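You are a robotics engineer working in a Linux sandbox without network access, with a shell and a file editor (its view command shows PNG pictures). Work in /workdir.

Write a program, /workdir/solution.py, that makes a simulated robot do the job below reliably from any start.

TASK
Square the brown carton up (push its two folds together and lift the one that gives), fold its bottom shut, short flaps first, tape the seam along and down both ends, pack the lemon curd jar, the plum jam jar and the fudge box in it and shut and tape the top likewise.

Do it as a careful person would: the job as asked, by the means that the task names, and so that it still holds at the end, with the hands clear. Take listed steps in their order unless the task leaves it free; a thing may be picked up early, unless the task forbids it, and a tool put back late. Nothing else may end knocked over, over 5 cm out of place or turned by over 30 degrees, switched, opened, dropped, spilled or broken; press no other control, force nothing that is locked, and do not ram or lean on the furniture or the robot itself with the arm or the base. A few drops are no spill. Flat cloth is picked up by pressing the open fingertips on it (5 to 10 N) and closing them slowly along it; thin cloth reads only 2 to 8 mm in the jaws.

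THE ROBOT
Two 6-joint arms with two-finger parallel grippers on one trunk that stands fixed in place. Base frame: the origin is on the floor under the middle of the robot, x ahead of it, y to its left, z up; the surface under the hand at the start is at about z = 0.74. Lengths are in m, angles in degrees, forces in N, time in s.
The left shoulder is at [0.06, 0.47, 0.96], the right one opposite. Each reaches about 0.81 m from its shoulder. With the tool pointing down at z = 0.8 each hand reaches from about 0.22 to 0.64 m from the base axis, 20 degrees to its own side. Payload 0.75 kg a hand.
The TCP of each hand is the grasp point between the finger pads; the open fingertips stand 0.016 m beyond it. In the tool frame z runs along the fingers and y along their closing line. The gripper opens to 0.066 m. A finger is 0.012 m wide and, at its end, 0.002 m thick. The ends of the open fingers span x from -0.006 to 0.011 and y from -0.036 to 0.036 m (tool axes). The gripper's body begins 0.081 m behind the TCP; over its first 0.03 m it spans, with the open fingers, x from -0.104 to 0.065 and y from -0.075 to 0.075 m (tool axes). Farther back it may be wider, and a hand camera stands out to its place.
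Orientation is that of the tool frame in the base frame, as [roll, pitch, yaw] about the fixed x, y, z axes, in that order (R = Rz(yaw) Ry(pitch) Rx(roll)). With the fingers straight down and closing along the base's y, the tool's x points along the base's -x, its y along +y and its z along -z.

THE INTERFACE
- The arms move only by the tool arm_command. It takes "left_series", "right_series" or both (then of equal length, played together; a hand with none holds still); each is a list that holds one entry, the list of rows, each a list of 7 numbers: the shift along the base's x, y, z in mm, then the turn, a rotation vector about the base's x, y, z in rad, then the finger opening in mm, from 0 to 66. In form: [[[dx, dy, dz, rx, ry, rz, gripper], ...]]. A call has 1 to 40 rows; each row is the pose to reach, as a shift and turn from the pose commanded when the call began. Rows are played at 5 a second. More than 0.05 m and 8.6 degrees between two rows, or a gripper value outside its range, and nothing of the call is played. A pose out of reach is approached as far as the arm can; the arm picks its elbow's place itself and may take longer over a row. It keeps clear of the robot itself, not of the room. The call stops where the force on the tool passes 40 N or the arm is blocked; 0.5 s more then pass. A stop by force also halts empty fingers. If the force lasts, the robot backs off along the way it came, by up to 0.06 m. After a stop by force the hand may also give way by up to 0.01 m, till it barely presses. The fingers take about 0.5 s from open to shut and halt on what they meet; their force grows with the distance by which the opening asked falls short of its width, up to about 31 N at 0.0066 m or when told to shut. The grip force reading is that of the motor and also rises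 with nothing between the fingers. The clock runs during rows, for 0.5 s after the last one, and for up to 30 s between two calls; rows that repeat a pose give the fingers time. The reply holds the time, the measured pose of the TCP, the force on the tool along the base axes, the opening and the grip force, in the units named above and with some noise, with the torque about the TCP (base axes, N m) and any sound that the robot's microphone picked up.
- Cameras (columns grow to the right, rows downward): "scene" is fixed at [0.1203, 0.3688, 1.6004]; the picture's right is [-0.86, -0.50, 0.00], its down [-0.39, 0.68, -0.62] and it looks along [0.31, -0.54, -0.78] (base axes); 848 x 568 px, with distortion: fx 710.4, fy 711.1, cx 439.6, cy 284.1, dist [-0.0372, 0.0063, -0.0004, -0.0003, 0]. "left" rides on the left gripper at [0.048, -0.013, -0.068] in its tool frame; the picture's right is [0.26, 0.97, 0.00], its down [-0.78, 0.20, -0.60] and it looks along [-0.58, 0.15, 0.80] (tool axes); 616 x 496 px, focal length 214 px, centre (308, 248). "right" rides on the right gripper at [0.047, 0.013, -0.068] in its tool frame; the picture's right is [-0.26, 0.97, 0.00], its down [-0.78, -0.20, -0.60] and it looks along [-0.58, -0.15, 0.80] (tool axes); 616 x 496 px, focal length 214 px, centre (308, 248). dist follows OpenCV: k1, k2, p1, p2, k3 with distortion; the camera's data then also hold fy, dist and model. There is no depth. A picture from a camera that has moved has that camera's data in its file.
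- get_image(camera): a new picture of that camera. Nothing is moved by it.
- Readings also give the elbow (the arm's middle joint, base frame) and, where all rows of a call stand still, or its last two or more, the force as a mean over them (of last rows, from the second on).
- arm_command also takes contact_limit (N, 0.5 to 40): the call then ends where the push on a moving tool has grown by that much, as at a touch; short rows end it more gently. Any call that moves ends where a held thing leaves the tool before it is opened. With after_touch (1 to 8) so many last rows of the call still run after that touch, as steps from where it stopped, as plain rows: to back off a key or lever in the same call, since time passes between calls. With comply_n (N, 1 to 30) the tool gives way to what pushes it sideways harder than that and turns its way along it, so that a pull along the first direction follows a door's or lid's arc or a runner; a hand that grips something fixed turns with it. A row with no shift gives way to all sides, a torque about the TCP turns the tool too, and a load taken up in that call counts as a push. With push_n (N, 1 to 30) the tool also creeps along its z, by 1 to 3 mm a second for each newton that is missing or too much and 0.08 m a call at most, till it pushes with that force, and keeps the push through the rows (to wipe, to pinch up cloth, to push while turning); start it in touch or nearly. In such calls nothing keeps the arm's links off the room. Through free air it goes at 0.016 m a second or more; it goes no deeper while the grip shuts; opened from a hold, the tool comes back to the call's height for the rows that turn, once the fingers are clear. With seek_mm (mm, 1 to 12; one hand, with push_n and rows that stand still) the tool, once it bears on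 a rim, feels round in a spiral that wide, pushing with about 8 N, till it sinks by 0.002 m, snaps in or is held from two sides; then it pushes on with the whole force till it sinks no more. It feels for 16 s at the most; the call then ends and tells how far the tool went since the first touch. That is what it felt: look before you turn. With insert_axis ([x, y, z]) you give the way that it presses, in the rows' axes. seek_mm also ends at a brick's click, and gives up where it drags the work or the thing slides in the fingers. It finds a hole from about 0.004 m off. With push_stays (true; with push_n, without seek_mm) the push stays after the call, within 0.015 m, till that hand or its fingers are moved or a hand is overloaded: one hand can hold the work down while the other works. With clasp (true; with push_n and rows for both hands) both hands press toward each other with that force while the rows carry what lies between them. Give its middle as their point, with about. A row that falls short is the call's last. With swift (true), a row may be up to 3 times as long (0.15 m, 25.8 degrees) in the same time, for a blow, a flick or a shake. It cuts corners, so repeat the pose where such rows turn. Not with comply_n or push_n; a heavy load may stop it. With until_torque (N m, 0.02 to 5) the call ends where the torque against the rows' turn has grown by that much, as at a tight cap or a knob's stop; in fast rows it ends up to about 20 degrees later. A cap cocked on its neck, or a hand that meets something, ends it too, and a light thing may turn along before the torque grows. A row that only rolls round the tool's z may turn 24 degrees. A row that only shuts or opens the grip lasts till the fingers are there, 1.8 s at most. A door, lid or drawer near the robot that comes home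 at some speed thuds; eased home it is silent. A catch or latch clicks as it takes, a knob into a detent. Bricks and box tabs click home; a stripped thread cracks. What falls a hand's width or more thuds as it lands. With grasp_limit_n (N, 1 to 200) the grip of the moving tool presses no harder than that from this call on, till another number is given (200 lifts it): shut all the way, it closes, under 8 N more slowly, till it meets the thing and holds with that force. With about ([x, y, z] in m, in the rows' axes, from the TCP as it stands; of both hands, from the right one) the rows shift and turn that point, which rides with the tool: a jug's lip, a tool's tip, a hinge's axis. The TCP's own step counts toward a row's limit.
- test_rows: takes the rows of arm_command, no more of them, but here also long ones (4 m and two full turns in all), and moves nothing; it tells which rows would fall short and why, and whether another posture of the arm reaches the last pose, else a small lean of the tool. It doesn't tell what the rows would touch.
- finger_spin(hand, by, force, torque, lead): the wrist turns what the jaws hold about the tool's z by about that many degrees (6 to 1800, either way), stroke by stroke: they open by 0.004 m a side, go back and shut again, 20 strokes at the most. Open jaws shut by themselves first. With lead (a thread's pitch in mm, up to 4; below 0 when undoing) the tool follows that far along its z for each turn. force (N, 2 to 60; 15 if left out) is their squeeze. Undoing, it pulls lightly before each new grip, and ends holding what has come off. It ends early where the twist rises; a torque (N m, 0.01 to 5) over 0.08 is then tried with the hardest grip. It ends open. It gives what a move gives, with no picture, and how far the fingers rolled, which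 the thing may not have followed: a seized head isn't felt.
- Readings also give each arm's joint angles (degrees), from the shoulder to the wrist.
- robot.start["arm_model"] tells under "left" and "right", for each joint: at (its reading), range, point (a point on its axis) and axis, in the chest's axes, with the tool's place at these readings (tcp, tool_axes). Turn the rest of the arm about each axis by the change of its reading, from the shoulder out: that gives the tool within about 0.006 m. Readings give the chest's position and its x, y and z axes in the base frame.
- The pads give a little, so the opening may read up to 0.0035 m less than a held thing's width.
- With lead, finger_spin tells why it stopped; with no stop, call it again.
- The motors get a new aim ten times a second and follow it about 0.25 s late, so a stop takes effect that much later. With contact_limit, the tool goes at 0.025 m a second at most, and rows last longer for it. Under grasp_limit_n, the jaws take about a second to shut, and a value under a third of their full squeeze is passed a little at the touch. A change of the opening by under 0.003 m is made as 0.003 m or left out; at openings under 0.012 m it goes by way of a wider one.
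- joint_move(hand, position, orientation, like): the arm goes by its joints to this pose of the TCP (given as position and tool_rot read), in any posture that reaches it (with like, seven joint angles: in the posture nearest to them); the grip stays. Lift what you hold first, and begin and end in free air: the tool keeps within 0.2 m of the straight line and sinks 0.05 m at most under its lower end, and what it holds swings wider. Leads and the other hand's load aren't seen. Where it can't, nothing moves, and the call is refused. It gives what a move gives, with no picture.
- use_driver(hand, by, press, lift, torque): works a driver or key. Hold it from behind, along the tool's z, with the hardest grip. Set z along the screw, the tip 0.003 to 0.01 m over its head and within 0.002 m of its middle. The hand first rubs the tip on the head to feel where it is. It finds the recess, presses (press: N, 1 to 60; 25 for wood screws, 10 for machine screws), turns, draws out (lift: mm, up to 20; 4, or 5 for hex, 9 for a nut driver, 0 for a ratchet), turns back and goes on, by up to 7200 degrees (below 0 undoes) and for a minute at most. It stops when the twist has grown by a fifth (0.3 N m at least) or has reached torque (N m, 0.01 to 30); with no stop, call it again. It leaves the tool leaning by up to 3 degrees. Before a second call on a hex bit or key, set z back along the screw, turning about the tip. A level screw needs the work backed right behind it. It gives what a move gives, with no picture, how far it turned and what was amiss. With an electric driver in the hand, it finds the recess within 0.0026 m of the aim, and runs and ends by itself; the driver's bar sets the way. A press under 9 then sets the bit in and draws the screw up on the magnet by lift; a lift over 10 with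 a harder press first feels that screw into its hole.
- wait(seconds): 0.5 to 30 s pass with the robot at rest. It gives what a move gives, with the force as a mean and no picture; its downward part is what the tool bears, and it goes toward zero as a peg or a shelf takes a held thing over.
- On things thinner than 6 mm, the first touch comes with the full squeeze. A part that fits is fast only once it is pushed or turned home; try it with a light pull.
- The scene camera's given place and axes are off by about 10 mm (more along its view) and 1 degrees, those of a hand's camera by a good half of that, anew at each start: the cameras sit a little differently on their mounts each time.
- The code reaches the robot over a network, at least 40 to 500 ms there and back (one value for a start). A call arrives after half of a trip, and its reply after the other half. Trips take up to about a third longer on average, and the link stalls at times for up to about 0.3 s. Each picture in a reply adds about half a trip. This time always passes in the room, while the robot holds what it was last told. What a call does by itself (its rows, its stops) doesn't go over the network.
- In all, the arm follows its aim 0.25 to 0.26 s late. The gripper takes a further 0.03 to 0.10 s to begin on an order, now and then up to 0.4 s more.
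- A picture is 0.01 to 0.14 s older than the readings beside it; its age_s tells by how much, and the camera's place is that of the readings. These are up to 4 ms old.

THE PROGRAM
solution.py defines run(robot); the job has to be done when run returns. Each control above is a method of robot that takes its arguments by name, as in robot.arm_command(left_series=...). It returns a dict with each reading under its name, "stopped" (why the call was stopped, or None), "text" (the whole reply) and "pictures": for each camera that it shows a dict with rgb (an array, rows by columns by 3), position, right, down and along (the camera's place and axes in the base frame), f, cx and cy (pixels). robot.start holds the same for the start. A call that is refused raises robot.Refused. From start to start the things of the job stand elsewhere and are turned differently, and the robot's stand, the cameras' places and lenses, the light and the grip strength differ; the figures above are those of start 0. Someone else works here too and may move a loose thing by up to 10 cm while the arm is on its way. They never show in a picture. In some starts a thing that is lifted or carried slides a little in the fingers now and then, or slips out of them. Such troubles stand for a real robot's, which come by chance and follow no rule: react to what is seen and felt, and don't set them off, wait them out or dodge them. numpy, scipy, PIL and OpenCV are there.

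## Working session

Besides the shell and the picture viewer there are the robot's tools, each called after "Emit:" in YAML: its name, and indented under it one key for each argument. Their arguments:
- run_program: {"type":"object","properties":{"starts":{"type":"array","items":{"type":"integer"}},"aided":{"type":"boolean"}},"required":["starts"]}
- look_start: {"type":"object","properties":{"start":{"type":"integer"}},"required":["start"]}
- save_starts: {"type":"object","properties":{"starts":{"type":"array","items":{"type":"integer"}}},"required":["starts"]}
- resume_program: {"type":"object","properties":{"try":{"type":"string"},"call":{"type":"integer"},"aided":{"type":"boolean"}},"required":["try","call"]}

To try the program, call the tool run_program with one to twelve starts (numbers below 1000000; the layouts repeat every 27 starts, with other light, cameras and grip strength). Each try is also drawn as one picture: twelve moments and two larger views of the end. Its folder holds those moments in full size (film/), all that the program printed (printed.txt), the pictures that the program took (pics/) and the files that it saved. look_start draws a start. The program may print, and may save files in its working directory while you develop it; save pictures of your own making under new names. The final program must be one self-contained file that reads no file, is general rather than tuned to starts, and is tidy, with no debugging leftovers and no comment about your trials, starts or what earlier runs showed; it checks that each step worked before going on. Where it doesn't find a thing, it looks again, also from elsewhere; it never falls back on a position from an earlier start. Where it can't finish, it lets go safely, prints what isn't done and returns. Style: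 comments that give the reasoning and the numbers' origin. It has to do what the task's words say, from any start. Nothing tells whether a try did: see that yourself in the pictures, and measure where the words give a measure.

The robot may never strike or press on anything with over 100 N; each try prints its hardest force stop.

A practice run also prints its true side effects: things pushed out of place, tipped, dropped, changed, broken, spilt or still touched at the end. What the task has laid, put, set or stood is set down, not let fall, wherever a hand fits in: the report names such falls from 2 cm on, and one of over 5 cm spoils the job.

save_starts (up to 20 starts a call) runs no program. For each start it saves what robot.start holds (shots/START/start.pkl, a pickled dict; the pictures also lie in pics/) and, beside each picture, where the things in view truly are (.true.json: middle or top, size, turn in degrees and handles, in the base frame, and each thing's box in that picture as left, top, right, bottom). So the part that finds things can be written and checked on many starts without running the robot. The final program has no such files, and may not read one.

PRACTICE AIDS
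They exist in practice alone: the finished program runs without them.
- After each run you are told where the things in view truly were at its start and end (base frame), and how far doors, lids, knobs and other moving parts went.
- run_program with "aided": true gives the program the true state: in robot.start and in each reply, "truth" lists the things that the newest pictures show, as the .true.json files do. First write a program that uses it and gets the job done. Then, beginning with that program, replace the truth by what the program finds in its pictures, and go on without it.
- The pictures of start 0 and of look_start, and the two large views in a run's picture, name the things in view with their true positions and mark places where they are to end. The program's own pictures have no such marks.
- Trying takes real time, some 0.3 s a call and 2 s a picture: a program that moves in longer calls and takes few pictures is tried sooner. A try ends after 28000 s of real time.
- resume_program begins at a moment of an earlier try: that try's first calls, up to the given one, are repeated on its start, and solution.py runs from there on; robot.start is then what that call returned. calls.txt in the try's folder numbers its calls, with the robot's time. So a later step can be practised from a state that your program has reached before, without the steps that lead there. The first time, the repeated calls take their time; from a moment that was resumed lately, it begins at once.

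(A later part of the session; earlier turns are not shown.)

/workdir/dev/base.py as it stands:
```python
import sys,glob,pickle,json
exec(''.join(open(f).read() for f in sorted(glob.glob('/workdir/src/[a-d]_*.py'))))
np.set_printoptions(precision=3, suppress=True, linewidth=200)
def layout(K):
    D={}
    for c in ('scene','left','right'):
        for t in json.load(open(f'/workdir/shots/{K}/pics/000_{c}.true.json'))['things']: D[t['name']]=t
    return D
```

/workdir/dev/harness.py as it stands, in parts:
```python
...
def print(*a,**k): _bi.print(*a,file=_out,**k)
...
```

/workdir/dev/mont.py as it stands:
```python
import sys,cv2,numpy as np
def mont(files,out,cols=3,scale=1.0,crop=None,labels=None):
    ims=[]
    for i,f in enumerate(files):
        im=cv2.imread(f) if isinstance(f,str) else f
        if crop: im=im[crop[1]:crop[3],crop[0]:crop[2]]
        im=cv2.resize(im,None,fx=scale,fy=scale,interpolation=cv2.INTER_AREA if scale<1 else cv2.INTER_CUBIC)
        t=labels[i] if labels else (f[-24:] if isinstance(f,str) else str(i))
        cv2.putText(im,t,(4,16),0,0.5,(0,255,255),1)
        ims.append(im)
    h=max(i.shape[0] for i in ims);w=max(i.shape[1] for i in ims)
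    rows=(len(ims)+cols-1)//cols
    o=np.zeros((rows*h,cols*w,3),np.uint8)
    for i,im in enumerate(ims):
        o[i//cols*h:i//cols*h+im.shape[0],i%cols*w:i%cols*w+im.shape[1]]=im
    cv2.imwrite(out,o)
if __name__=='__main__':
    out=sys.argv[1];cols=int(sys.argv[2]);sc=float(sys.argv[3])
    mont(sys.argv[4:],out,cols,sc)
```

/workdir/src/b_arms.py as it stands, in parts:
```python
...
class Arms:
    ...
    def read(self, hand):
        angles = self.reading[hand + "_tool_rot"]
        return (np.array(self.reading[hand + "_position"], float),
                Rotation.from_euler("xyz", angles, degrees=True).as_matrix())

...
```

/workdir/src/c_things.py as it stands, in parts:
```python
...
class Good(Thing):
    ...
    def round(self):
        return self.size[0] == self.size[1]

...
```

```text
truly, at the start (base frame, m): lemon curd jar middle [0.385, -0.052, 0.772], turned -82.0 degrees; brown carton inside top [0.468, -0.268, 0.818], turned -95.0 degrees; plum jam jar middle [0.503, 0.044, 0.772], turned -117.0 degrees; fudge box middle [0.31, 0.05, 0.757], turned 42.0 degrees; brown carton back bottom flap middle [0.41, -0.413, 0.751], turned to 0.0 degrees (shut 90.0, open 0.0); brown carton right bottom flap middle [0.411, -0.444, 0.744], turned to -0.0 degrees (shut 90.0, open 0.0); brown carton back wall middle [0.496, -0.421, 0.751], turned to 178.0 degrees (shut 90.0, open 0.0); brown carton front bottom flap middle [0.424, -0.264, 0.742], turned to 0.0 degrees (shut 90.0, open 0.0); brown carton right wall middle [0.493, -0.451, 0.744], turned to 2.0 degrees (shut 90.0, open 0.0); brown carton left bottom flap middle [0.43, -0.234, 0.748], turned to 0.0 degrees (shut 90.0, open 0.0); brown carton left wall middle [0.512, -0.242, 0.748],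 turned to 2.0 degrees (shut 90.0, open 0.0); brown carton back top flap middle [0.582, -0.429, 0.751], turned to 0.0 degrees (shut 90.0, open 0.0); brown carton right top flap middle [0.575, -0.459, 0.744], turned to -0.0 degrees (shut 90.0, open 0.0); brown carton front top flap middle [0.596, -0.28, 0.742], turned to 0.0 degrees (shut 90.0, open 0.0); red tape gun middle [0.468, -0.609, 0.769], turned -2.0 degrees; brown carton left top flap middle [0.594, -0.25, 0.748], turned to 0.0 degrees (shut 90.0, open 0.0)
truly, at the end (base frame, m): brown carton middle [0.51, -0.272, 0.742], turned -95.0 degrees; lemon curd jar middle [0.385, -0.052, 0.772], turned -82.0 degrees; brown carton inside top [0.468, -0.268, 0.818], turned -95.0 degrees; plum jam jar middle [0.503, 0.044, 0.772], turned -117.0 degrees; fudge box middle [0.31, 0.05, 0.757], turned 42.0 degrees; brown carton back bottom flap middle [0.41, -0.413, 0.751], turned to 0.0 degrees (shut 90.0, open 0.0); brown carton right bottom flap middle [0.411, -0.444, 0.744], turned to -0.0 degrees (shut 90.0, open 0.0); brown carton back wall middle [0.496, -0.421, 0.751], turned to 178.0 degrees (shut 90.0, open 0.0); brown carton front bottom flap middle [0.424, -0.264, 0.742], turned to 0.0 degrees (shut 90.0, open 0.0); brown carton left bottom flap middle [0.43, -0.234, 0.748], turned to 0.0 degrees (shut 90.0, open 0.0); brown carton right wall middle [0.493, -0.451, 0.744], turned to 2.0 degrees (shut 90.0, open 0.0); brown carton left wall middle [0.512, -0.242, 0.748], turned to 2.0 degrees (shut 90.0, open 0.0)
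truly, parts that move: brown carton back bottom flap turns from 90 (shut) to 0 (open) degrees: 0 at the start, 0 to 0 on the way, 0 at the end; brown carton right bottom flap turns from 90 (shut) to 0 (open) degrees: -0 at the start, -0 to -0 on the way, -0 at the end; brown carton back wall turns from 90 (shut) to 0 (open) degrees: 178 at the start, 178 to 178 on the way, 178 at the end; brown carton front bottom flap turns from 90 (shut) to 0 (open) degrees: 0 at the start, 0 to 0 on the way, 0 at the end; brown carton right wall turns from 90 (shut) to 0 (open) degrees: 2 at the start, 2 to 2 on the way, 2 at the end; brown carton left bottom flap turns from 90 (shut) to 0 (open) degrees: 0 at the start, 0 to 0 on the way, 0 at the end; brown carton left wall turns from 90 (shut) to 0 (open) degrees: 2 at the start, 2 to 2 on the way, 2 at the end; brown carton back top flap turns from 90 (shut) to 0 (open) degrees: 0 at the start, 0 to 0 on the way, 0 at the end
Traceback (most recent call last):
  File "solution.py", line 1105, in run
    try: _run(REC)
         ~~~~^^^^^
  File "solution.py", line 949, in run
    Job(robot).work()
    ~~~~~~~~~~~~~~~^^
  File "solution.py", line 1050, in _w
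    s.eyes.survey()
    ~~~~~~~~~~~~~^^
  File "solution.py", line 995, in survey
    t=_T(s.L,'red tape gun'); s.gun=Thing(t['centre'],t['yaw'])
                                          ~^^^^^^^^^^
TypeError: 'NoneType' object is not subscriptable

start 4: the program ran to its end; ended at 3 s after 4 calls; force stops 0; side effects: none; picture: runs/054_start4/film.png
truly, at the start (base frame, m): brown carton middle [0.341, -0.131, 0.742], turned -44.0 degrees; lemon curd jar middle [0.315, 0.182, 0.772], turned -136.0 degrees; brown carton inside top [0.312, -0.161, 0.818], turned -44.0 degrees; plum jam jar middle [0.387, 0.087, 0.772], turned 77.0 degrees; fudge box middle [0.463, 0.229, 0.757], turned 36.0 degrees; brown carton left wall middle [0.319, -0.11, 0.748], turned to 2.0 degrees (shut 90.0, open 0.0); brown carton left bottom flap middle [0.262, -0.169, 0.748], turned to 0.0 degrees (shut 90.0, open 0.0); brown carton left top flap middle [0.377, -0.051, 0.748], turned to 0.0 degrees (shut 90.0, open 0.0); brown carton front bottom flap middle [0.281, -0.193, 0.742], turned to 0.0 degrees (shut 90.0, open 0.0); brown carton front top flap middle [0.401, -0.069, 0.742], turned to 0.0 degrees (shut 90.0, open 0.0); brown carton back wall middle [0.449, -0.235, 0.751], turned to 178.0 degrees (shut 90.0, open 0.0); brown carton back bottom flap middle [0.389, -0.297, 0.751], turned to 0.0 degrees (shut 90.0, open 0.0); brown carton back top flap middle [0.509, -0.173, 0.751], turned to 0.0 degrees (shut 90.0, open 0.0); red tape gun middle [0.422, -0.47, 0.769], turned 20.0 degrees
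truly, at the end (base frame, m): lemon curd jar middle [0.315, 0.182, 0.772], turned -136.0 degrees; brown carton inside top [0.312, -0.161, 0.818], turned -44.0 degrees; plum jam jar middle [0.387, 0.087, 0.772], turned 77.0 degrees; fudge box middle [0.463, 0.229, 0.757], turned 36.0 degrees; red tape gun middle [0.422, -0.47, 0.769], turned 20.0 degrees; brown carton back bottom flap middle [0.389, -0.297, 0.751], turned to 0.0 degrees (shut 90.0, open 0.0); brown carton left top flap middle [0.377, -0.051, 0.748], turned to 0.0 degrees (shut 90.0, open 0.0); brown carton back wall middle [0.449, -0.235, 0.751], turned to 178.0 degrees (shut 90.0, open 0.0); brown carton front top flap middle [0.401, -0.069, 0.742], turned to 0.0 degrees (shut 90.0, open 0.0); brown carton left wall middle [0.319, -0.11, 0.748], turned to 2.0 degrees (shut 90.0, open 0.0); brown carton front bottom flap middle [0.281, -0.193, 0.742], turned to 0.0 degrees (shut 90.0, open 0.0); brown carton left bottom flap middle [0.262, -0.169, 0.748], turned to 0.0 degrees (shut 90.0, open 0.0)
truly, parts that move: brown carton left wall turns from 90 (shut) to 0 (open) degrees: 2 at the start, 2 to 2 on the way, 2 at the end; brown carton left bottom flap turns from 90 (shut) to 0 (open) degrees: 0 at the start, 0 to 0 on the way, 0 at the end; brown carton left top flap turns from 90 (shut) to 0 (open) degrees: 0 at the start, 0 to 0 on the way, 0 at the end; brown carton front bottom flap turns from 90 (shut) to 0 (open) degrees: 0 at the start, 0 to 0 on the way, 0 at the end; brown carton front top flap turns from 90 (shut) to 0 (open) degrees: 0 at the start, 0 to 0 on the way, 0 at the end; brown carton back wall turns from 90 (shut) to 0 (open) degrees: 178 at the start, 178 to 178 on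 the way, 178 at the end; brown carton back bottom flap turns from 90 (shut) to 0 (open) degrees: 0 at the start, 0 to 0 on the way, 0 at the end; brown carton back top flap turns from 90 (shut) to 0 (open) degrees: 0 at the start, 0 to 0 on the way, 0 at the end
Traceback (most recent call last):
  File "solution.py", line 1105, in run
    try: _run(REC)
         ~~~~^^^^^
  File "solution.py", line 949, in run
    Job(robot).work()
    ~~~~~~~~~~~~~~~^^
  File "solution.py", line 1050, in _w
    s.eyes.survey()
    ~~~~~~~~~~~~~^^
  File "solution.py", line 996, in survey
    t=_T(s.L,'brown carton'); s.carton=Carton(t['centre'],t['yaw'])
                                              ~^^^^^^^^^^
TypeError: 'NoneType' object is not subscriptable

start 5: the program ran to its end; ended at 2 s after 4 calls; force stops 0; side effects: none; picture: runs/054_start5/film.png
truly, at the start (base frame, m): brown carton middle [0.428, -0.176, 0.742], turned -57.0 degrees; lemon curd jar middle [0.35, 0.118, 0.772], turned 63.0 degrees; brown carton inside top [0.392, -0.199, 0.818], turned -57.0 degrees; plum jam jar middle [0.597, 0.083, 0.772], turned 133.0 degrees; fudge box middle [0.328, 0.008, 0.757], turned 115.0 degrees; brown carton left top flap middle [0.481, -0.106, 0.748], turned to 0.0 degrees (shut 90.0, open 0.0); brown carton left wall middle [0.411, -0.151, 0.748], turned to 2.0 degrees (shut 90.0, open 0.0); brown carton back bottom flap middle [0.436, -0.349, 0.751], turned to 0.0 degrees (shut 90.0, open 0.0); brown carton front top flap middle [0.5, -0.129, 0.742], turned to 0.0 degrees (shut 90.0, open 0.0); brown carton left bottom flap middle [0.342, -0.195, 0.748], turned to 0.0 degrees (shut 90.0, open 0.0); brown carton back wall middle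 [0.509, -0.302, 0.751], turned to 178.0 degrees (shut 90.0, open 0.0); brown carton front bottom flap middle [0.355, -0.223, 0.742], turned to 0.0 degrees (shut 90.0, open 0.0); brown carton right wall middle [0.525, -0.328, 0.744], turned to 2.0 degrees (shut 90.0, open 0.0); brown carton back top flap middle [0.581, -0.255, 0.751], turned to 0.0 degrees (shut 90.0, open 0.0); red tape gun middle [0.46, -0.53, 0.769], turned 28.0 degrees; brown carton right top flap middle [0.594, -0.283, 0.744], turned to -0.0 degrees (shut 90.0, open 0.0)
truly, at the end (base frame, m): brown carton middle [0.428, -0.176, 0.742], turned -57.0 degrees; lemon curd jar middle [0.35, 0.118, 0.772], turned 63.0 degrees; brown carton inside top [0.392, -0.199, 0.818], turned -57.0 degrees; plum jam jar middle [0.597, 0.083, 0.772], turned 133.0 degrees; fudge box middle [0.328, 0.008, 0.757], turned 115.0 degrees; brown carton back bottom flap middle [0.436, -0.349, 0.751], turned to 0.0 degrees (shut 90.0, open 0.0); red tape gun middle [0.46, -0.53, 0.769], turned 28.0 degrees; brown carton back wall middle [0.509, -0.302, 0.751], turned to 178.0 degrees (shut 90.0, open 0.0); brown carton front bottom flap middle [0.355, -0.223, 0.742], turned to 0.0 degrees (shut 90.0, open 0.0); brown carton left bottom flap middle [0.342, -0.195, 0.748], turned to 0.0 degrees (shut 90.0, open 0.0); brown carton right wall middle [0.525, -0.328, 0.744], turned to 2.0 degrees (shut 90.0, open 0.0); brown carton left wall middle [0.411, -0.151, 0.748], turned to 2.0 degrees (shut 90.0, open 0.0)
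truly, parts that move: brown carton left top flap turns from 90 (shut) to 0 (open) degrees: 0 at the start, 0 to 0 on the way, 0 at the end; brown carton left wall turns from 90 (shut) to 0 (open) degrees: 2 at the start, 2 to 2 on the way, 2 at the end; brown carton back bottom flap turns from 90 (shut) to 0 (open) degrees: 0 at the start, 0 to 0 on the way, 0 at the end; brown carton front top flap turns from 90 (shut) to 0 (open) degrees: 0 at the start, 0 to 0 on the way, 0 at the end; brown carton left bottom flap turns from 90 (shut) to 0 (open) degrees: 0 at the start, 0 to 0 on the way, 0 at the end; brown carton back wall turns from 90 (shut) to 0 (open) degrees: 178 at the start, 178 to 178 on the way, 178 at the end; brown carton front bottom flap turns from 90 (shut) to 0 (open) degrees: 0 at the start, 0 to 0 on the way, 0 at the end; brown carton right wall turns from 90 (shut) to 0 (open) degrees: 2 at the start, 2 to 2 on the way, 2 at the end

start 6: the program ran to its end; ended at 3 s after 4 calls; force stops 0; side effects: none; picture: runs/054_start6/film.png
truly, at the start (base frame, m): brown carton middle [0.387, -0.139, 0.742], turned -61.0 degrees; lemon curd jar middle [0.57, 0.045, 0.772], turned 60.0 degrees; brown carton inside top [0.35, -0.159, 0.818], turned -61.0 degrees; plum jam jar middle [0.371, 0.114, 0.772], turned -91.0 degrees; fudge box middle [0.28, 0.083, 0.757], turned 89.0 degrees; brown carton left bottom flap middle [0.301, -0.153, 0.748], turned to 0.0 degrees (shut 90.0, open 0.0); brown carton front bottom flap middle [0.312, -0.181, 0.742], turned to 0.0 degrees (shut 90.0, open 0.0); brown carton left wall middle [0.372, -0.113, 0.748], turned to 2.0 degrees (shut 90.0, open 0.0); brown carton left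 top flap middle [0.444, -0.072, 0.748], turned to 0.0 degrees (shut 90.0, open 0.0); brown carton back bottom flap middle [0.385, -0.312, 0.751], turned to 0.0 degrees (shut 90.0, open 0.0); brown carton front top flap middle [0.462, -0.097, 0.742], turned to 0.0 degrees (shut 90.0, open 0.0); brown carton back wall middle [0.461, -0.269, 0.751], turned to 178.0 degrees (shut 90.0, open 0.0); brown carton right bottom flap middle [0.404, -0.336, 0.744], turned to -0.0 degrees (shut 90.0, open 0.0); brown carton right wall middle [0.475, -0.296, 0.744], turned to 2.0 degrees (shut 90.0, open 0.0); brown carton back top flap middle [0.536, -0.227, 0.751], turned to 0.0 degrees (shut 90.0, open 0.0); brown carton right top flap middle [0.547, -0.255, 0.744], turned to -0.0 degrees (shut 90.0, open 0.0)
truly, at the end (base frame, m): brown carton middle [0.387, -0.139, 0.742], turned -61.0 degrees; lemon curd jar middle [0.57, 0.045, 0.772], turned 60.0 degrees; brown carton inside top [0.35, -0.159, 0.818], turned -61.0 degrees; plum jam jar middle [0.371, 0.114, 0.772], turned -91.0 degrees; fudge box middle [0.28, 0.083, 0.757], turned 89.0 degrees; brown carton back bottom flap middle [0.385, -0.312, 0.751], turned to 0.0 degrees (shut 90.0, open 0.0); brown carton right bottom flap middle [0.404, -0.336, 0.744], turned to -0.0 degrees (shut 90.0, open 0.0); brown carton back wall middle [0.461, -0.269, 0.751], turned to 178.0 degrees (shut 90.0, open 0.0); brown carton right wall middle [0.475, -0.296, 0.744], turned to 2.0 degrees (shut 90.0, open 0.0); red tape gun middle [0.521, -0.475, 0.769], turned 23.0 degrees; brown carton left top flap middle [0.444, -0.072, 0.748], turned to 0.0 degrees (shut 90.0, open 0.0); brown carton front bottom flap middle [0.312,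 -0.181, 0.742], turned to 0.0 degrees (shut 90.0, open 0.0); brown carton left wall middle [0.372, -0.113, 0.748], turned to 2.0 degrees (shut 90.0, open 0.0); brown carton left bottom flap middle [0.301, -0.153, 0.748], turned to 0.0 degrees (shut 90.0, open 0.0); brown carton back top flap middle [0.536, -0.227, 0.751], turned to 0.0 degrees (shut 90.0, open 0.0); brown carton front top flap middle [0.462, -0.097, 0.742], turned to 0.0 degrees (shut 90.0, open 0.0)
truly, parts that move: brown carton left bottom flap turns from 90 (shut) to 0 (open) degrees: 0 at the start, 0 to 0 on the way, 0 at the end; brown carton front bottom flap turns from 90 (shut) to 0 (open) degrees: 0 at the start, 0 to 0 on the way, 0 at the end; brown carton left wall turns from 90 (shut) to 0 (open) degrees: 2 at the start, 2 to 2 on the way, 2 at the end; brown carton left top flap turns from 90 (shut) to 0 (open) degrees: 0 at the start, 0 to 0 on the way, 0 at the end; brown carton back bottom flap turns from 90 (shut) to 0 (open) degrees: 0 at the start, 0 to 0 on the way, 0 at the end; brown carton front top flap turns from 90 (shut) to 0 (open) degrees: 0 at the start, 0 to 0 on the way, 0 at the end; brown carton back wall turns from 90 (shut) to 0 (open) degrees: 178 at the start, 178 to 178 on the way, 178 at the end; brown carton right bottom flap turns from 90 (shut) to 0 (open) degrees: -0 at the start, -0 to -0 on the way, -0 at the end

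start 7: the program ran to its end; ended at 3 s after 4 calls; force stops 0; side effects: none; picture: runs/054_start7/film.png
truly, at the start (base frame, m): brown carton middle [0.416, -0.055, 0.742], turned -90.0 degrees; lemon curd jar middle [0.281, 0.205, 0.772], turned 79.0 degrees; brown carton inside top [0.374, -0.055, 0.818], turned -90.0 degrees; plum jam jar middle [0.365, 0.097, 0.772], turned 18.0 degrees; fudge box middle [0.46, 0.26, 0.757], turned -24.0 degrees; brown carton left bottom flap middle [0.334, -0.025, 0.748], turned to 0.0 degrees (shut 90.0, open 0.0); brown carton front bottom flap middle [0.33, -0.055, 0.742], turned to 0.0 degrees (shut 90.0, open 0.0); brown carton back bottom flap middle [0.33, -0.205, 0.751], turned to 0.0 degrees (shut 90.0, open 0.0); brown carton left wall middle [0.416, -0.025, 0.748], turned to 2.0 degrees (shut 90.0, open 0.0); brown carton back wall middle [0.416, -0.205, 0.751], turned to 178.0 degrees (shut 90.0, open 0.0); brown carton left top flap middle [0.498, -0.025, 0.748], turned to 0.0 degrees (shut 90.0, open 0.0); brown carton front top flap middle [0.502, -0.055, 0.742], turned to 0.0 degrees (shut 90.0, open 0.0); brown carton back top flap middle [0.502, -0.205, 0.751], turned to 0.0 degrees (shut 90.0, open 0.0)
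truly, at the end (base frame, m): brown carton middle [0.416, -0.055, 0.742], turned -90.0 degrees; lemon curd jar middle [0.281, 0.205, 0.772], turned 79.0 degrees; brown carton inside top [0.374, -0.055, 0.818], turned -90.0 degrees; plum jam jar middle [0.365, 0.097, 0.772], turned 18.0 degrees; fudge box middle [0.46, 0.26, 0.757], turned -24.0 degrees; red tape gun middle [0.44, -0.456, 0.769], turned 10.0 degrees; brown carton left bottom flap middle [0.334, -0.025, 0.748], turned to 0.0 degrees (shut 90.0, open 0.0); brown carton left wall middle [0.416, -0.025, 0.748], turned to 2.0 degrees (shut 90.0, open 0.0); brown carton back bottom flap middle [0.33, -0.205, 0.751], turned to 0.0 degrees (shut 90.0, open 0.0); brown carton back wall middle [0.416, -0.205, 0.751], turned to 178.0 degrees (shut 90.0, open 0.0); brown carton front bottom flap middle [0.33, -0.055, 0.742], turned to 0.0 degrees (shut 90.0, open 0.0); brown carton left top flap middle [0.498, -0.025, 0.748], turned to 0.0 degrees (shut 90.0, open 0.0); brown carton back top flap middle [0.502, -0.205, 0.751], turned to 0.0 degrees (shut 90.0, open 0.0)
truly, parts that move: brown carton left bottom flap turns from 90 (shut) to 0 (open) degrees: 0 at the start, 0 to 0 on the way, 0 at the end; brown carton front bottom flap turns from 90 (shut) to 0 (open) degrees: 0 at the start, 0 to 0 on the way, 0 at the end; brown carton back bottom flap turns from 90 (shut) to 0 (open) degrees: 0 at the start, 0 to 0 on the way, 0 at the end; brown carton left wall turns from 90 (shut) to 0 (open) degrees: 2 at the start, 2 to 2 on the way, 2 at the end; brown carton back wall turns from 90 (shut) to 0 (open) degrees: 178 at the start, 178 to 178 on the way, 178 at the end; brown carton left top flap turns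 from 90 (shut) to 0 (open) degrees: 0 at the start, 0 to 0 on the way, 0 at the end; brown carton front top flap turns from 90 (shut) to 0 (open) degrees: 0 at the start, 0 to 0 on the way, 0 at the end; brown carton back top flap turns from 90 (shut) to 0 (open) degrees: 0 at the start, 0 to 0 on the way, 0 at the end

start 8: the program ran to its end; ended at 3 s after 4 calls; force stops 0; side effects: none; picture: runs/054_start8/film.png
truly, at the start (base frame, m): brown carton middle [0.401, -0.157, 0.742], turned -90.0 degrees; lemon curd jar middle [0.433, 0.02, 0.772], turned -168.0 degrees; brown carton inside top [0.359, -0.157, 0.818], turned -90.0 degrees; plum jam jar middle [0.432, 0.107, 0.772], turned 180.0 degrees; fudge box middle [0.601, 0.034, 0.757], turned -148.0 degrees; brown carton back bottom flap middle [0.314, -0.307, 0.751], turned to 0.0 degrees (shut 90.0, open 0.0); brown carton back wall middle [0.401, -0.307, 0.751], turned to 178.0 degrees (shut 90.0, open 0.0); brown carton left bottom flap middle [0.318, -0.127, 0.748], turned to 0.0 degrees (shut 90.0, open 0.0); brown carton left wall middle [0.401, -0.127, 0.748], turned to 2.0 degrees (shut 90.0, open 0.0); brown carton front bottom flap middle [0.314, -0.157, 0.742], turned to 0.0 degrees (shut 90.0, open 0.0); brown carton right bottom flap middle [0.318, -0.337, 0.744], turned to -0.0 degrees (shut 90.0, open 0.0); brown carton right wall middle [0.401, -0.338, 0.744], turned to 2.0 degrees (shut 90.0, open 0.0); brown carton back top flap middle [0.487, -0.307, 0.751], turned to 0.0 degrees (shut 90.0, open 0.0); brown carton left top flap middle [0.483, -0.127, 0.748], turned to 0.0 degrees (shut 90.0, open 0.0); brown carton front top flap middle [0.487,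 -0.158, 0.742], turned to 0.0 degrees (shut 90.0, open 0.0); brown carton right top flap middle [0.483, -0.338, 0.744], turned to -0.0 degrees (shut 90.0, open 0.0)
truly, at the end (base frame, m): brown carton middle [0.401, -0.157, 0.742], turned -90.0 degrees; lemon curd jar middle [0.433, 0.02, 0.772], turned -168.0 degrees; brown carton inside top [0.359, -0.157, 0.818], turned -90.0 degrees; plum jam jar middle [0.432, 0.107, 0.772], turned 180.0 degrees; fudge box middle [0.601, 0.034, 0.757], turned -148.0 degrees; brown carton back bottom flap middle [0.314, -0.307, 0.751], turned to 0.0 degrees (shut 90.0, open 0.0); brown carton back wall middle [0.401, -0.307, 0.751], turned to 178.0 degrees (shut 90.0, open 0.0); brown carton right bottom flap middle [0.318, -0.337, 0.744], turned to -0.0 degrees (shut 90.0, open 0.0); brown carton right wall middle [0.401, -0.338, 0.744], turned to 2.0 degrees (shut 90.0, open 0.0); brown carton back top flap middle [0.487, -0.307, 0.751], turned to 0.0 degrees (shut 90.0, open 0.0); brown carton right top flap middle [0.483, -0.338, 0.744], turned to -0.0 degrees (shut 90.0, open 0.0); red tape gun middle [0.501, -0.562, 0.769], turned 28.0 degrees; brown carton front bottom flap middle [0.314, -0.157, 0.742], turned to 0.0 degrees (shut 90.0, open 0.0)
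truly, parts that move: brown carton back bottom flap turns from 90 (shut) to 0 (open) degrees: 0 at the start, 0 to 0 on the way, 0 at the end; brown carton back wall turns from 90 (shut) to 0 (open) degrees: 178 at the start, 178 to 178 on the way, 178 at the end; brown carton left bottom flap turns from 90 (shut) to 0 (open) degrees: 0 at the start, 0 to 0 on the way, 0 at the end; brown carton left wall turns from 90 (shut) to 0 (open) degrees: 2 at the start, 2 to 2 on the way, 2 at the end; brown carton front bottom flap turns from 90 (shut) to 0 (open) degrees: 0 at the start, 0 to 0 on the way, 0 at the end; brown carton right bottom flap turns from 90 (shut) to 0 (open) degrees: -0 at the start, -0 to -0 on the way, -0 at the end; brown carton right wall turns from 90 (shut) to 0 (open) degrees: 2 at the start, 2 to 2 on the way, 2 at the end; brown carton back top flap turns from 90 (shut) to 0 (open) degrees: 0 at the start, 0 to 0 on the way, 0 at the end

start 9: the program ran to its end; ended at 4 s after 4 calls; force stops 0; side effects: none; picture: runs/054_start9/film.png
truly, at the start (base frame, m): brown carton middle [0.395, -0.143, 0.742], turned -77.0 degrees; lemon curd jar middle [0.343, 0.057, 0.772], turned -19.0 degrees; brown carton inside top [0.354, -0.152, 0.818], turned -77.0 degrees; plum jam jar middle [0.458, 0.06, 0.772], turned -75.0 degrees; fudge box middle [0.501, 0.159, 0.757], turned -50.0 degrees; brown carton back bottom flap middle [0.343, -0.308, 0.751], turned to 0.0 degrees (shut 90.0, open 0.0); brown carton back wall middle [0.428, -0.289, 0.751], turned to 178.0 degrees (shut 90.0, open 0.0); brown carton front bottom flap middle [0.311, -0.162, 0.742], turned to 0.0 degrees (shut 90.0, open 0.0); brown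 carton left bottom flap middle [0.308, -0.132, 0.748], turned to 0.0 degrees (shut 90.0, open 0.0); brown carton left wall middle [0.388, -0.114, 0.748], turned to 2.0 degrees (shut 90.0, open 0.0); brown carton right bottom flap middle [0.354, -0.337, 0.744], turned to -0.0 degrees (shut 90.0, open 0.0); brown carton right wall middle [0.434, -0.319, 0.744], turned to 2.0 degrees (shut 90.0, open 0.0); brown carton back top flap middle [0.512, -0.27, 0.751], turned to 0.0 degrees (shut 90.0, open 0.0); brown carton left top flap middle [0.469, -0.096, 0.748], turned to 0.0 degrees (shut 90.0, open 0.0); brown carton front top flap middle [0.479, -0.124, 0.742], turned to 0.0 degrees (shut 90.0, open 0.0); brown carton right top flap middle [0.515, -0.301, 0.744], turned to -0.0 degrees (shut 90.0, open 0.0)
truly, at the end (base frame, m): brown carton middle [0.395, -0.143, 0.742], turned -77.0 degrees; lemon curd jar middle [0.343, 0.057, 0.772], turned -19.0 degrees; brown carton inside top [0.354, -0.152, 0.818], turned -77.0 degrees; plum jam jar middle [0.458, 0.06, 0.772], turned -75.0 degrees; fudge box middle [0.501, 0.159, 0.757], turned -50.0 degrees; brown carton back bottom flap middle [0.343, -0.308, 0.751], turned to 0.0 degrees (shut 90.0, open 0.0); brown carton right bottom flap middle [0.354, -0.337, 0.744], turned to -0.0 degrees (shut 90.0, open 0.0); brown carton back wall middle [0.428, -0.289, 0.751], turned to 178.0 degrees (shut 90.0, open 0.0); brown carton right wall middle [0.434, -0.319, 0.744], turned to 2.0 degrees (shut 90.0, open 0.0); red tape gun middle [0.455, -0.553, 0.769], turned -8.0 degrees; brown carton back top flap middle [0.512, -0.27, 0.751], turned to 0.0 degrees (shut 90.0, open 0.0); brown carton right top flap middle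 [0.515, -0.301, 0.744], turned to -0.0 degrees (shut 90.0, open 0.0); brown carton left wall middle [0.388, -0.114, 0.748], turned to 2.0 degrees (shut 90.0, open 0.0); brown carton left top flap middle [0.469, -0.096, 0.748], turned to 0.0 degrees (shut 90.0, open 0.0); brown carton left bottom flap middle [0.308, -0.132, 0.748], turned to 0.0 degrees (shut 90.0, open 0.0)
truly, parts that move: brown carton back bottom flap turns from 90 (shut) to 0 (open) degrees: 0 at the start, 0 to 0 on the way, 0 at the end; brown carton back wall turns from 90 (shut) to 0 (open) degrees: 178 at the start, 178 to 178 on the way, 178 at the end; brown carton front bottom flap turns from 90 (shut) to 0 (open) degrees: 0 at the start, 0 to 0 on the way, 0 at the end; brown carton left bottom flap turns from 90 (shut) to 0 (open) degrees: 0 at the start, 0 to 0 on the way, 0 at the end; brown carton left wall turns from 90 (shut) to 0 (open) degrees: 2 at the start, 2 to 2 on the way, 2 at the end; brown carton right bottom flap turns from 90 (shut) to 0 (open) degrees: -0 at the start, -0 to -0 on the way, -0 at the end; brown carton right wall turns from 90 (shut) to 0 (open) degrees: 2 at the start, 2 to 2 on the way, 2 at the end; brown carton back top flap turns from 90 (shut) to 0 (open) degrees: 0 at the start, 0 to 0 on the way, 0 at the end

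start 10: the program ran to its end; ended at 3 s after 4 calls; force stops 0; side effects: none; picture: runs/054_start10/film.png
truly, at the start (base frame, m): brown carton middle [0.302, -0.083, 0.742], turned -58.0 degrees; lemon curd jar middle [0.454, 0.232, 0.772], turned -110.0 degrees; brown carton inside top [0.267, -0.106, 0.818], turned -58.0 degrees; plum jam jar middle [0.328, 0.16, 0.772], turned 36.0 degrees; fudge box middle [0.504, 0.11, 0.757], turned 46.0 degrees; brown carton left wall middle [0.286, -0.058, 0.748], turned to 2.0 degrees (shut 90.0, open 0.0); brown carton left top flap middle [0.356, -0.014, 0.748], turned to 0.0 degrees (shut 90.0, open 0.0); brown carton front top flap middle [0.375, -0.037, 0.742], turned to 0.0 degrees (shut 90.0, open 0.0); brown carton left bottom flap middle [0.216, -0.102, 0.748], turned to 0.0 degrees (shut 90.0, open 0.0); brown carton back wall middle [0.382, -0.21, 0.751], turned to 178.0 degrees (shut 90.0, open 0.0); brown carton front bottom flap middle [0.229, -0.13, 0.742], turned to 0.0 degrees (shut 90.0, open 0.0); brown carton back top flap middle [0.455, -0.164, 0.751], turned to 0.0 degrees (shut 90.0, open 0.0); brown carton back bottom flap middle [0.309, -0.256, 0.751], turned to 0.0 degrees (shut 90.0, open 0.0); brown carton right wall middle [0.398, -0.236, 0.744], turned to 2.0 degrees (shut 90.0, open 0.0); brown carton right top flap middle [0.468, -0.192, 0.744], turned to -0.0 degrees (shut 90.0, open 0.0); brown carton right bottom flap middle [0.329, -0.28, 0.744], turned to -0.0 degrees (shut 90.0, open 0.0)
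truly, at the end (base frame, m): lemon curd jar middle [0.454, 0.232, 0.772], turned -110.0 degrees; plum jam jar middle [0.328, 0.16, 0.772], turned 36.0 degrees; fudge box middle [0.504, 0.11, 0.757], turned 46.0 degrees; red tape gun middle [0.413, -0.504, 0.769], turned 3.0 degrees; brown carton left top flap middle [0.356, -0.014, 0.748], turned to 0.0 degrees (shut 90.0, open 0.0); brown carton right bottom flap middle [0.329, -0.28, 0.744], turned to -0.0 degrees (shut 90.0, open 0.0); brown carton back bottom flap middle [0.309, -0.256, 0.751], turned to 0.0 degrees (shut 90.0, open 0.0); brown carton right wall middle [0.398, -0.236, 0.744], turned to 2.0 degrees (shut 90.0, open 0.0); brown carton front top flap middle [0.375, -0.037, 0.742], turned to 0.0 degrees (shut 90.0, open 0.0); brown carton back wall middle [0.382, -0.21, 0.751], turned to 178.0 degrees (shut 90.0, open 0.0); brown carton left wall middle [0.286, -0.058, 0.748], turned to 2.0 degrees (shut 90.0, open 0.0); brown carton right top flap middle [0.468, -0.192, 0.744], turned to -0.0 degrees (shut 90.0, open 0.0)
truly, parts that move: brown carton left wall turns from 90 (shut) to 0 (open) degrees: 2 at the start, 2 to 2 on the way, 2 at the end; brown carton left top flap turns from 90 (shut) to 0 (open) degrees: 0 at the start, 0 to 0 on the way, 0 at the end; brown carton front top flap turns from 90 (shut) to 0 (open) degrees: 0 at the start, 0 to 0 on the way, 0 at the end; brown carton left bottom flap turns from 90 (shut) to 0 (open) degrees: 0 at the start, 0 to 0 on the way, 0 at the end; brown carton back wall turns from 90 (shut) to 0 (open) degrees: 178 at the start, 178 to 178 on the way, 178 at the end; brown carton front bottom flap turns from 90 (shut) to 0 (open) degrees: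 0 at the start, 0 to 0 on the way, 0 at the end; brown carton back top flap turns from 90 (shut) to 0 (open) degrees: 0 at the start, 0 to 0 on the way, 0 at the end; brown carton back bottom flap turns from 90 (shut) to 0 (open) degrees: 0 at the start, 0 to 0 on the way, 0 at the end
Traceback (most recent call last):
  File "solution.py", line 1105, in run
    try: _run(REC)
         ~~~~^^^^^
  File "solution.py", line 949, in run
    Job(robot).work()
    ~~~~~~~~~~~~~~~^^
  File "solution.py", line 1050, in _w
    s.eyes.survey()
    ~~~~~~~~~~~~~^^
  File "solution.py", line 996, in survey
    t=_T(s.L,'brown carton'); s.carton=Carton(t['centre'],t['yaw'])
                                              ~^^^^^^^^^^
TypeError: 'NoneType' object is not subscriptable

start 11: the program ran to its end; ended at 3 s after 4 calls; force stops 0; side effects: none; picture: runs/054_start11/film.png
truly, at the start (base frame, m): brown carton middle [0.494, -0.057, 0.742], turned -88.0 degrees; lemon curd jar middle [0.336, 0.157, 0.772], turned 67.0 degrees; brown carton inside top [0.452, -0.058, 0.818], turned -88.0 degrees; plum jam jar middle [0.69, 0.217, 0.772], turned 40.0 degrees; fudge box middle [0.558, 0.223, 0.757], turned 90.0 degrees; brown carton left bottom flap middle [0.411, -0.029, 0.748], turned to 0.0 degrees (shut 90.0, open 0.0); brown carton front bottom flap middle [0.408, -0.06, 0.742], turned to 0.0 degrees (shut 90.0, open 0.0); brown carton back bottom flap middle [0.413, -0.209, 0.751], turned to 0.0 degrees (shut 90.0, open 0.0); brown carton left wall middle [0.493, -0.027, 0.748], turned to 2.0 degrees (shut 90.0, open 0.0); brown carton right bottom flap middle [0.418, -0.239, 0.744], turned to -0.0 degrees (shut 90.0, open 0.0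); brown carton back wall middle [0.499, -0.207, 0.751], turned to 178.0 degrees (shut 90.0, open 0.0); brown carton left top flap middle [0.576, -0.024, 0.748], turned to 0.0 degrees (shut 90.0, open 0.0); brown carton right wall middle [0.5, -0.237, 0.744], turned to 2.0 degrees (shut 90.0, open 0.0); brown carton front top flap middle [0.581, -0.054, 0.742], turned to 0.0 degrees (shut 90.0, open 0.0); brown carton back top flap middle [0.586, -0.204, 0.751], turned to 0.0 degrees (shut 90.0, open 0.0)
truly, at the end (base frame, m): brown carton middle [0.494, -0.057, 0.742], turned -88.0 degrees; lemon curd jar middle [0.336, 0.157, 0.772], turned 67.0 degrees; brown carton inside top [0.452, -0.058, 0.818], turned -88.0 degrees; plum jam jar middle [0.69, 0.217, 0.772], turned 40.0 degrees; fudge box middle [0.558, 0.223, 0.757], turned 90.0 degrees; brown carton left bottom flap middle [0.411, -0.029, 0.748], turned to 0.0 degrees (shut 90.0, open 0.0); brown carton right bottom flap middle [0.418, -0.239, 0.744], turned to -0.0 degrees (shut 90.0, open 0.0); brown carton back bottom flap middle [0.413, -0.209, 0.751], turned to 0.0 degrees (shut 90.0, open 0.0); brown carton front bottom flap middle [0.408, -0.06, 0.742], turned to 0.0 degrees (shut 90.0, open 0.0); brown carton left wall middle [0.493, -0.027, 0.748], turned to 2.0 degrees (shut 90.0, open 0.0); brown carton right wall middle [0.5, -0.237, 0.744], turned to 2.0 degrees (shut 90.0, open 0.0); red tape gun middle [0.549, -0.487, 0.769], turned -13.0 degrees; brown carton back wall middle [0.499, -0.207, 0.751], turned to 178.0 degrees (shut 90.0, open 0.0)
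truly, parts that move: brown carton left bottom flap turns from 90 (shut) to 0 (open) degrees: 0 at the start, 0 to 0 on the way, 0 at the end; brown carton front bottom flap turns from 90 (shut) to 0 (open) degrees: 0 at the start, 0 to 0 on the way, 0 at the end; brown carton back bottom flap turns from 90 (shut) to 0 (open) degrees: 0 at the start, 0 to 0 on the way, 0 at the end; brown carton left wall turns from 90 (shut) to 0 (open) degrees: 2 at the start, 2 to 2 on the way, 2 at the end; brown carton right bottom flap turns from 90 (shut) to 0 (open) degrees: -0 at the start, -0 to -0 on the way, -0 at the end; brown carton back wall turns from 90 (shut) to 0 (open) degrees: 178 at the start, 178 to 178 on the way, 178 at the end; brown carton left top flap turns from 90 (shut) to 0 (open) degrees: 0 at the start, 0 to 0 on the way, 0 at the end; brown carton right wall turns from 90 (shut) to 0 (open) degrees: 2 at the start, 2 to 2 on the way, 2 at the end
```

```bash
cd /workdir; ls -l --time-style=full-iso runs/*/out.txt | tail -12
```

```text
-rw-r--r-- 1 agent agent   342 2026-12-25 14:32:06.562299672 +0000 runs/054_start0/out.txt
-rw-r--r-- 1 agent agent   335 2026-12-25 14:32:40.678301111 +0000 runs/054_start1/out.txt
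-rw-r--r-- 1 agent agent   522 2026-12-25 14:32:10.186299825 +0000 runs/054_start10/out.txt
-rw-r--r-- 1 agent agent   337 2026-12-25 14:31:31.838298207 +0000 runs/054_start11/out.txt
-rw-r--r-- 1 agent agent   514 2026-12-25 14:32:34.530300852 +0000 runs/054_start2/out.txt
-rw-r--r-- 1 agent agent   514 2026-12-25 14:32:36.846300949 +0000 runs/054_start3/out.txt
-rw-r--r-- 1 agent agent   522 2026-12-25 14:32:06.194299656 +0000 runs/054_start4/out.txt
-rw-r--r-- 1 agent agent   336 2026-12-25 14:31:31.662298200 +0000 runs/054_start5/out.txt
-rw-r--r-- 1 agent agent   336 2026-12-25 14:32:40.182301090 +0000 runs/054_start6/out.txt
-rw-r--r-- 1 agent agent   335 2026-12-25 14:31:39.510298531 +0000 runs/054_start7/out.txt
-rw-r--r-- 1 agent agent   341 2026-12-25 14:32:10.382299833 +0000 runs/054_start8/out.txt
-rw-r--r-- 1 agent agent   339 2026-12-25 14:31:37.642298452 +0000 runs/054_start9/out.txt
```

```bash
cd /workdir; ls runs/054_start2/pics; python3 dev/mont.py v/a.png 4 0.62 $(for k in 2 3 4 10 11 7; do ls runs/054_start$k/pics/*_left.png | tail -1;  ls runs/054_start$k/pics/*_right.png | tail -1; done)
```

```text
000_left.json
000_left.png
000_right.json
000_right.png
000_scene.json
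000_scene.png
002_left.json
002_left.png
003_right.json
003_right.png
004_scene.json
004_scene.png
```

View /workdir/v/a.png

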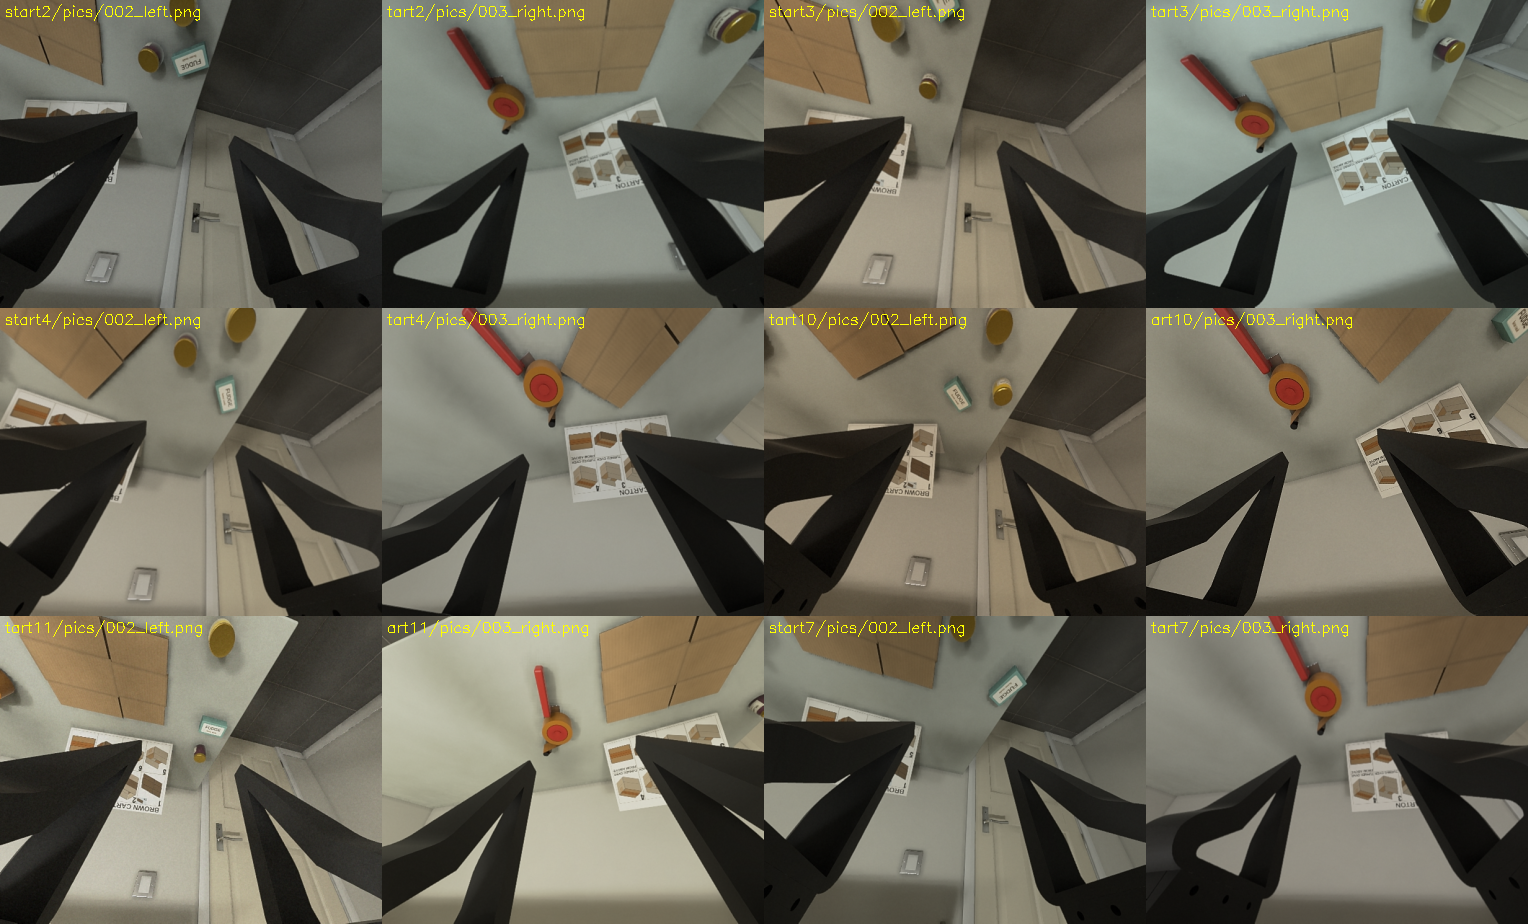

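```bash
cd /workdir; cat >> dev/base.py <<'E'
def recs(d):
    L=[]
    with open(f'/workdir/runs/{d}/rec.pkl','rb') as f:
        while True:
            try: L.append(pickle.load(f))
            except EOFError: return L
def looks(d):
    L=[]
    with open(f'/workdir/runs/{d}/looks.pkl','rb') as f:
        while True:
            try: L.append(pickle.load(f))
            except (EOFError,pickle.UnpicklingError): return L
E
python3 - <<'E'
exec(open('/workdir/dev/base.py').read())
for k in (2,4):
  for n,kw,r in recs(f'054_start{k}'):
    print(n,kw.get('camera'),[''.join(w[0] for w in t['name'].split()) for t in r['truth']])
for k in range(12):
    r=recs(f'054_start{k}')[0][2]
    for c in ('left','right'):
        P=r['pictures'][c]; R=Rotation.from_euler('xyz',r[c+'_tool_rot'],degrees=True).as_matrix()
        print(k,c,P['f'],np.round(R.T@(np.array(P['position'])-r[c+'_position']),4),np.round(R.T@P['along'],3),end=' | ')
    print()
E
```

```text
start None ['bc', 'lcj', 'bci', 'pjj', 'fb', 'bcbbf', 'bcbw', 'bcrbf', 'bcfbf', 'bclbf', 'bclw', 'bcbtf', 'bcftf', 'bcltf', 'rtg']
arm_command None ['bc', 'lcj', 'bci', 'pjj', 'fb', 'bcbbf', 'bcbw', 'bcrbf', 'bcbtf', 'bcfbf', 'bclbf', 'bclw', 'bcftf', 'bcltf']
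get_image left ['bc', 'lcj', 'bci', 'pjj', 'fb', 'bcbbf', 'bcbw', 'bcrbf', 'bcbtf', 'bcfbf', 'bclbf', 'bclw', 'bcftf', 'bcltf']
get_image right ['bc', 'lcj', 'bci', 'pjj', 'fb', 'bcbbf', 'bcbw', 'bcrbf', 'bcbtf', 'bcfbf', 'bclbf', 'bclw', 'bcftf', 'bcltf']
get_image scene ['bc', 'lcj', 'bci', 'pjj', 'fb', 'bcbbf', 'bcbw', 'bcrbf', 'bcbtf', 'bcfbf', 'bclbf', 'bclw', 'bcftf', 'bcltf']
start None ['bc', 'lcj', 'bci', 'pjj', 'fb', 'bclw', 'bclbf', 'bcltf', 'bcfbf', 'bcftf', 'bcbw', 'bcbbf', 'bcbtf', 'rtg']
arm_command None ['bc', 'lcj', 'bci', 'pjj', 'fb', 'rtg', 'bcbbf', 'bcltf', 'bcbw', 'bcftf', 'bclw', 'bcfbf', 'bclbf']
get_image left ['lcj', 'bci', 'pjj', 'fb', 'rtg', 'bcbbf', 'bcltf', 'bcbw', 'bcftf', 'bclw', 'bcfbf', 'bclbf']
get_image right ['lcj', 'bci', 'pjj', 'fb', 'rtg', 'bcbbf', 'bcltf', 'bcbw', 'bcftf', 'bclw', 'bcfbf', 'bclbf']
get_image scene ['lcj', 'bci', 'pjj', 'fb', 'rtg', 'bcbbf', 'bcltf', 'bcbw', 'bcftf', 'bclw', 'bcfbf', 'bclbf']
0 left 213.7 [ 0.047 -0.014 -0.068] [-0.577  0.153  0.802] | 0 right 213.7 [ 0.048  0.013 -0.069] [-0.577 -0.153  0.802] | 
1 left 213.7 [ 0.048 -0.012 -0.068] [-0.577  0.152  0.802] | 1 right 213.7 [ 0.047  0.012 -0.068] [-0.578 -0.153  0.802] | 
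2 left 213.7 [ 0.047 -0.012 -0.067] [-0.576  0.153  0.803] | 2 right 213.7 [ 0.048  0.012 -0.069] [-0.576 -0.153  0.803] | 
3 left 213.7 [ 0.048 -0.012 -0.068] [-0.578  0.153  0.802] | 3 right 213.7 [ 0.047  0.012 -0.068] [-0.578 -0.154  0.802] | 
4 left 213.7 [ 0.047 -0.013 -0.068] [-0.577  0.153  0.803] | 4 right 213.7 [ 0.048  0.013 -0.069] [-0.576 -0.152  0.803] | 
5 left 213.7 [ 0.052 -0.013 -0.065] [-0.578  0.153  0.802] | 5 right 213.7 [ 0.047  0.012 -0.068] [-0.577 -0.153  0.802] | 
6 left 213.7 [ 0.046 -0.013 -0.068] [-0.575  0.152  0.803] | 6 right 213.7 [ 0.049  0.013 -0.069] [-0.576 -0.152  0.803] | 
7 left 213.7 [ 0.048 -0.013 -0.068] [-0.576  0.151  0.803] | 7 right 213.7 [ 0.047  0.013 -0.068] [-0.576 -0.154  0.803] | 
8 left 213.7 [ 0.048 -0.013 -0.068] [-0.577  0.151  0.802] | 8 right 213.7 [ 0.047  0.013 -0.068] [-0.577 -0.154  0.802] | 
9 left 213.7 [ 0.048 -0.013 -0.068] [-0.578  0.152  0.802] | 9 right 213.7 [ 0.047  0.013 -0.068] [-0.577 -0.152  0.802] | 
10 left 213.7 [ 0.047 -0.014 -0.068] [-0.577  0.154  0.802] | 10 right 213.7 [ 0.047  0.013 -0.069] [-0.577 -0.151  0.802] | 
11 left 213.7 [ 0.046 -0.012 -0.068] [-0.577  0.153  0.803] | 11 right 213.7 [ 0.049  0.013 -0.069] [-0.577 -0.153  0.803] | 
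```

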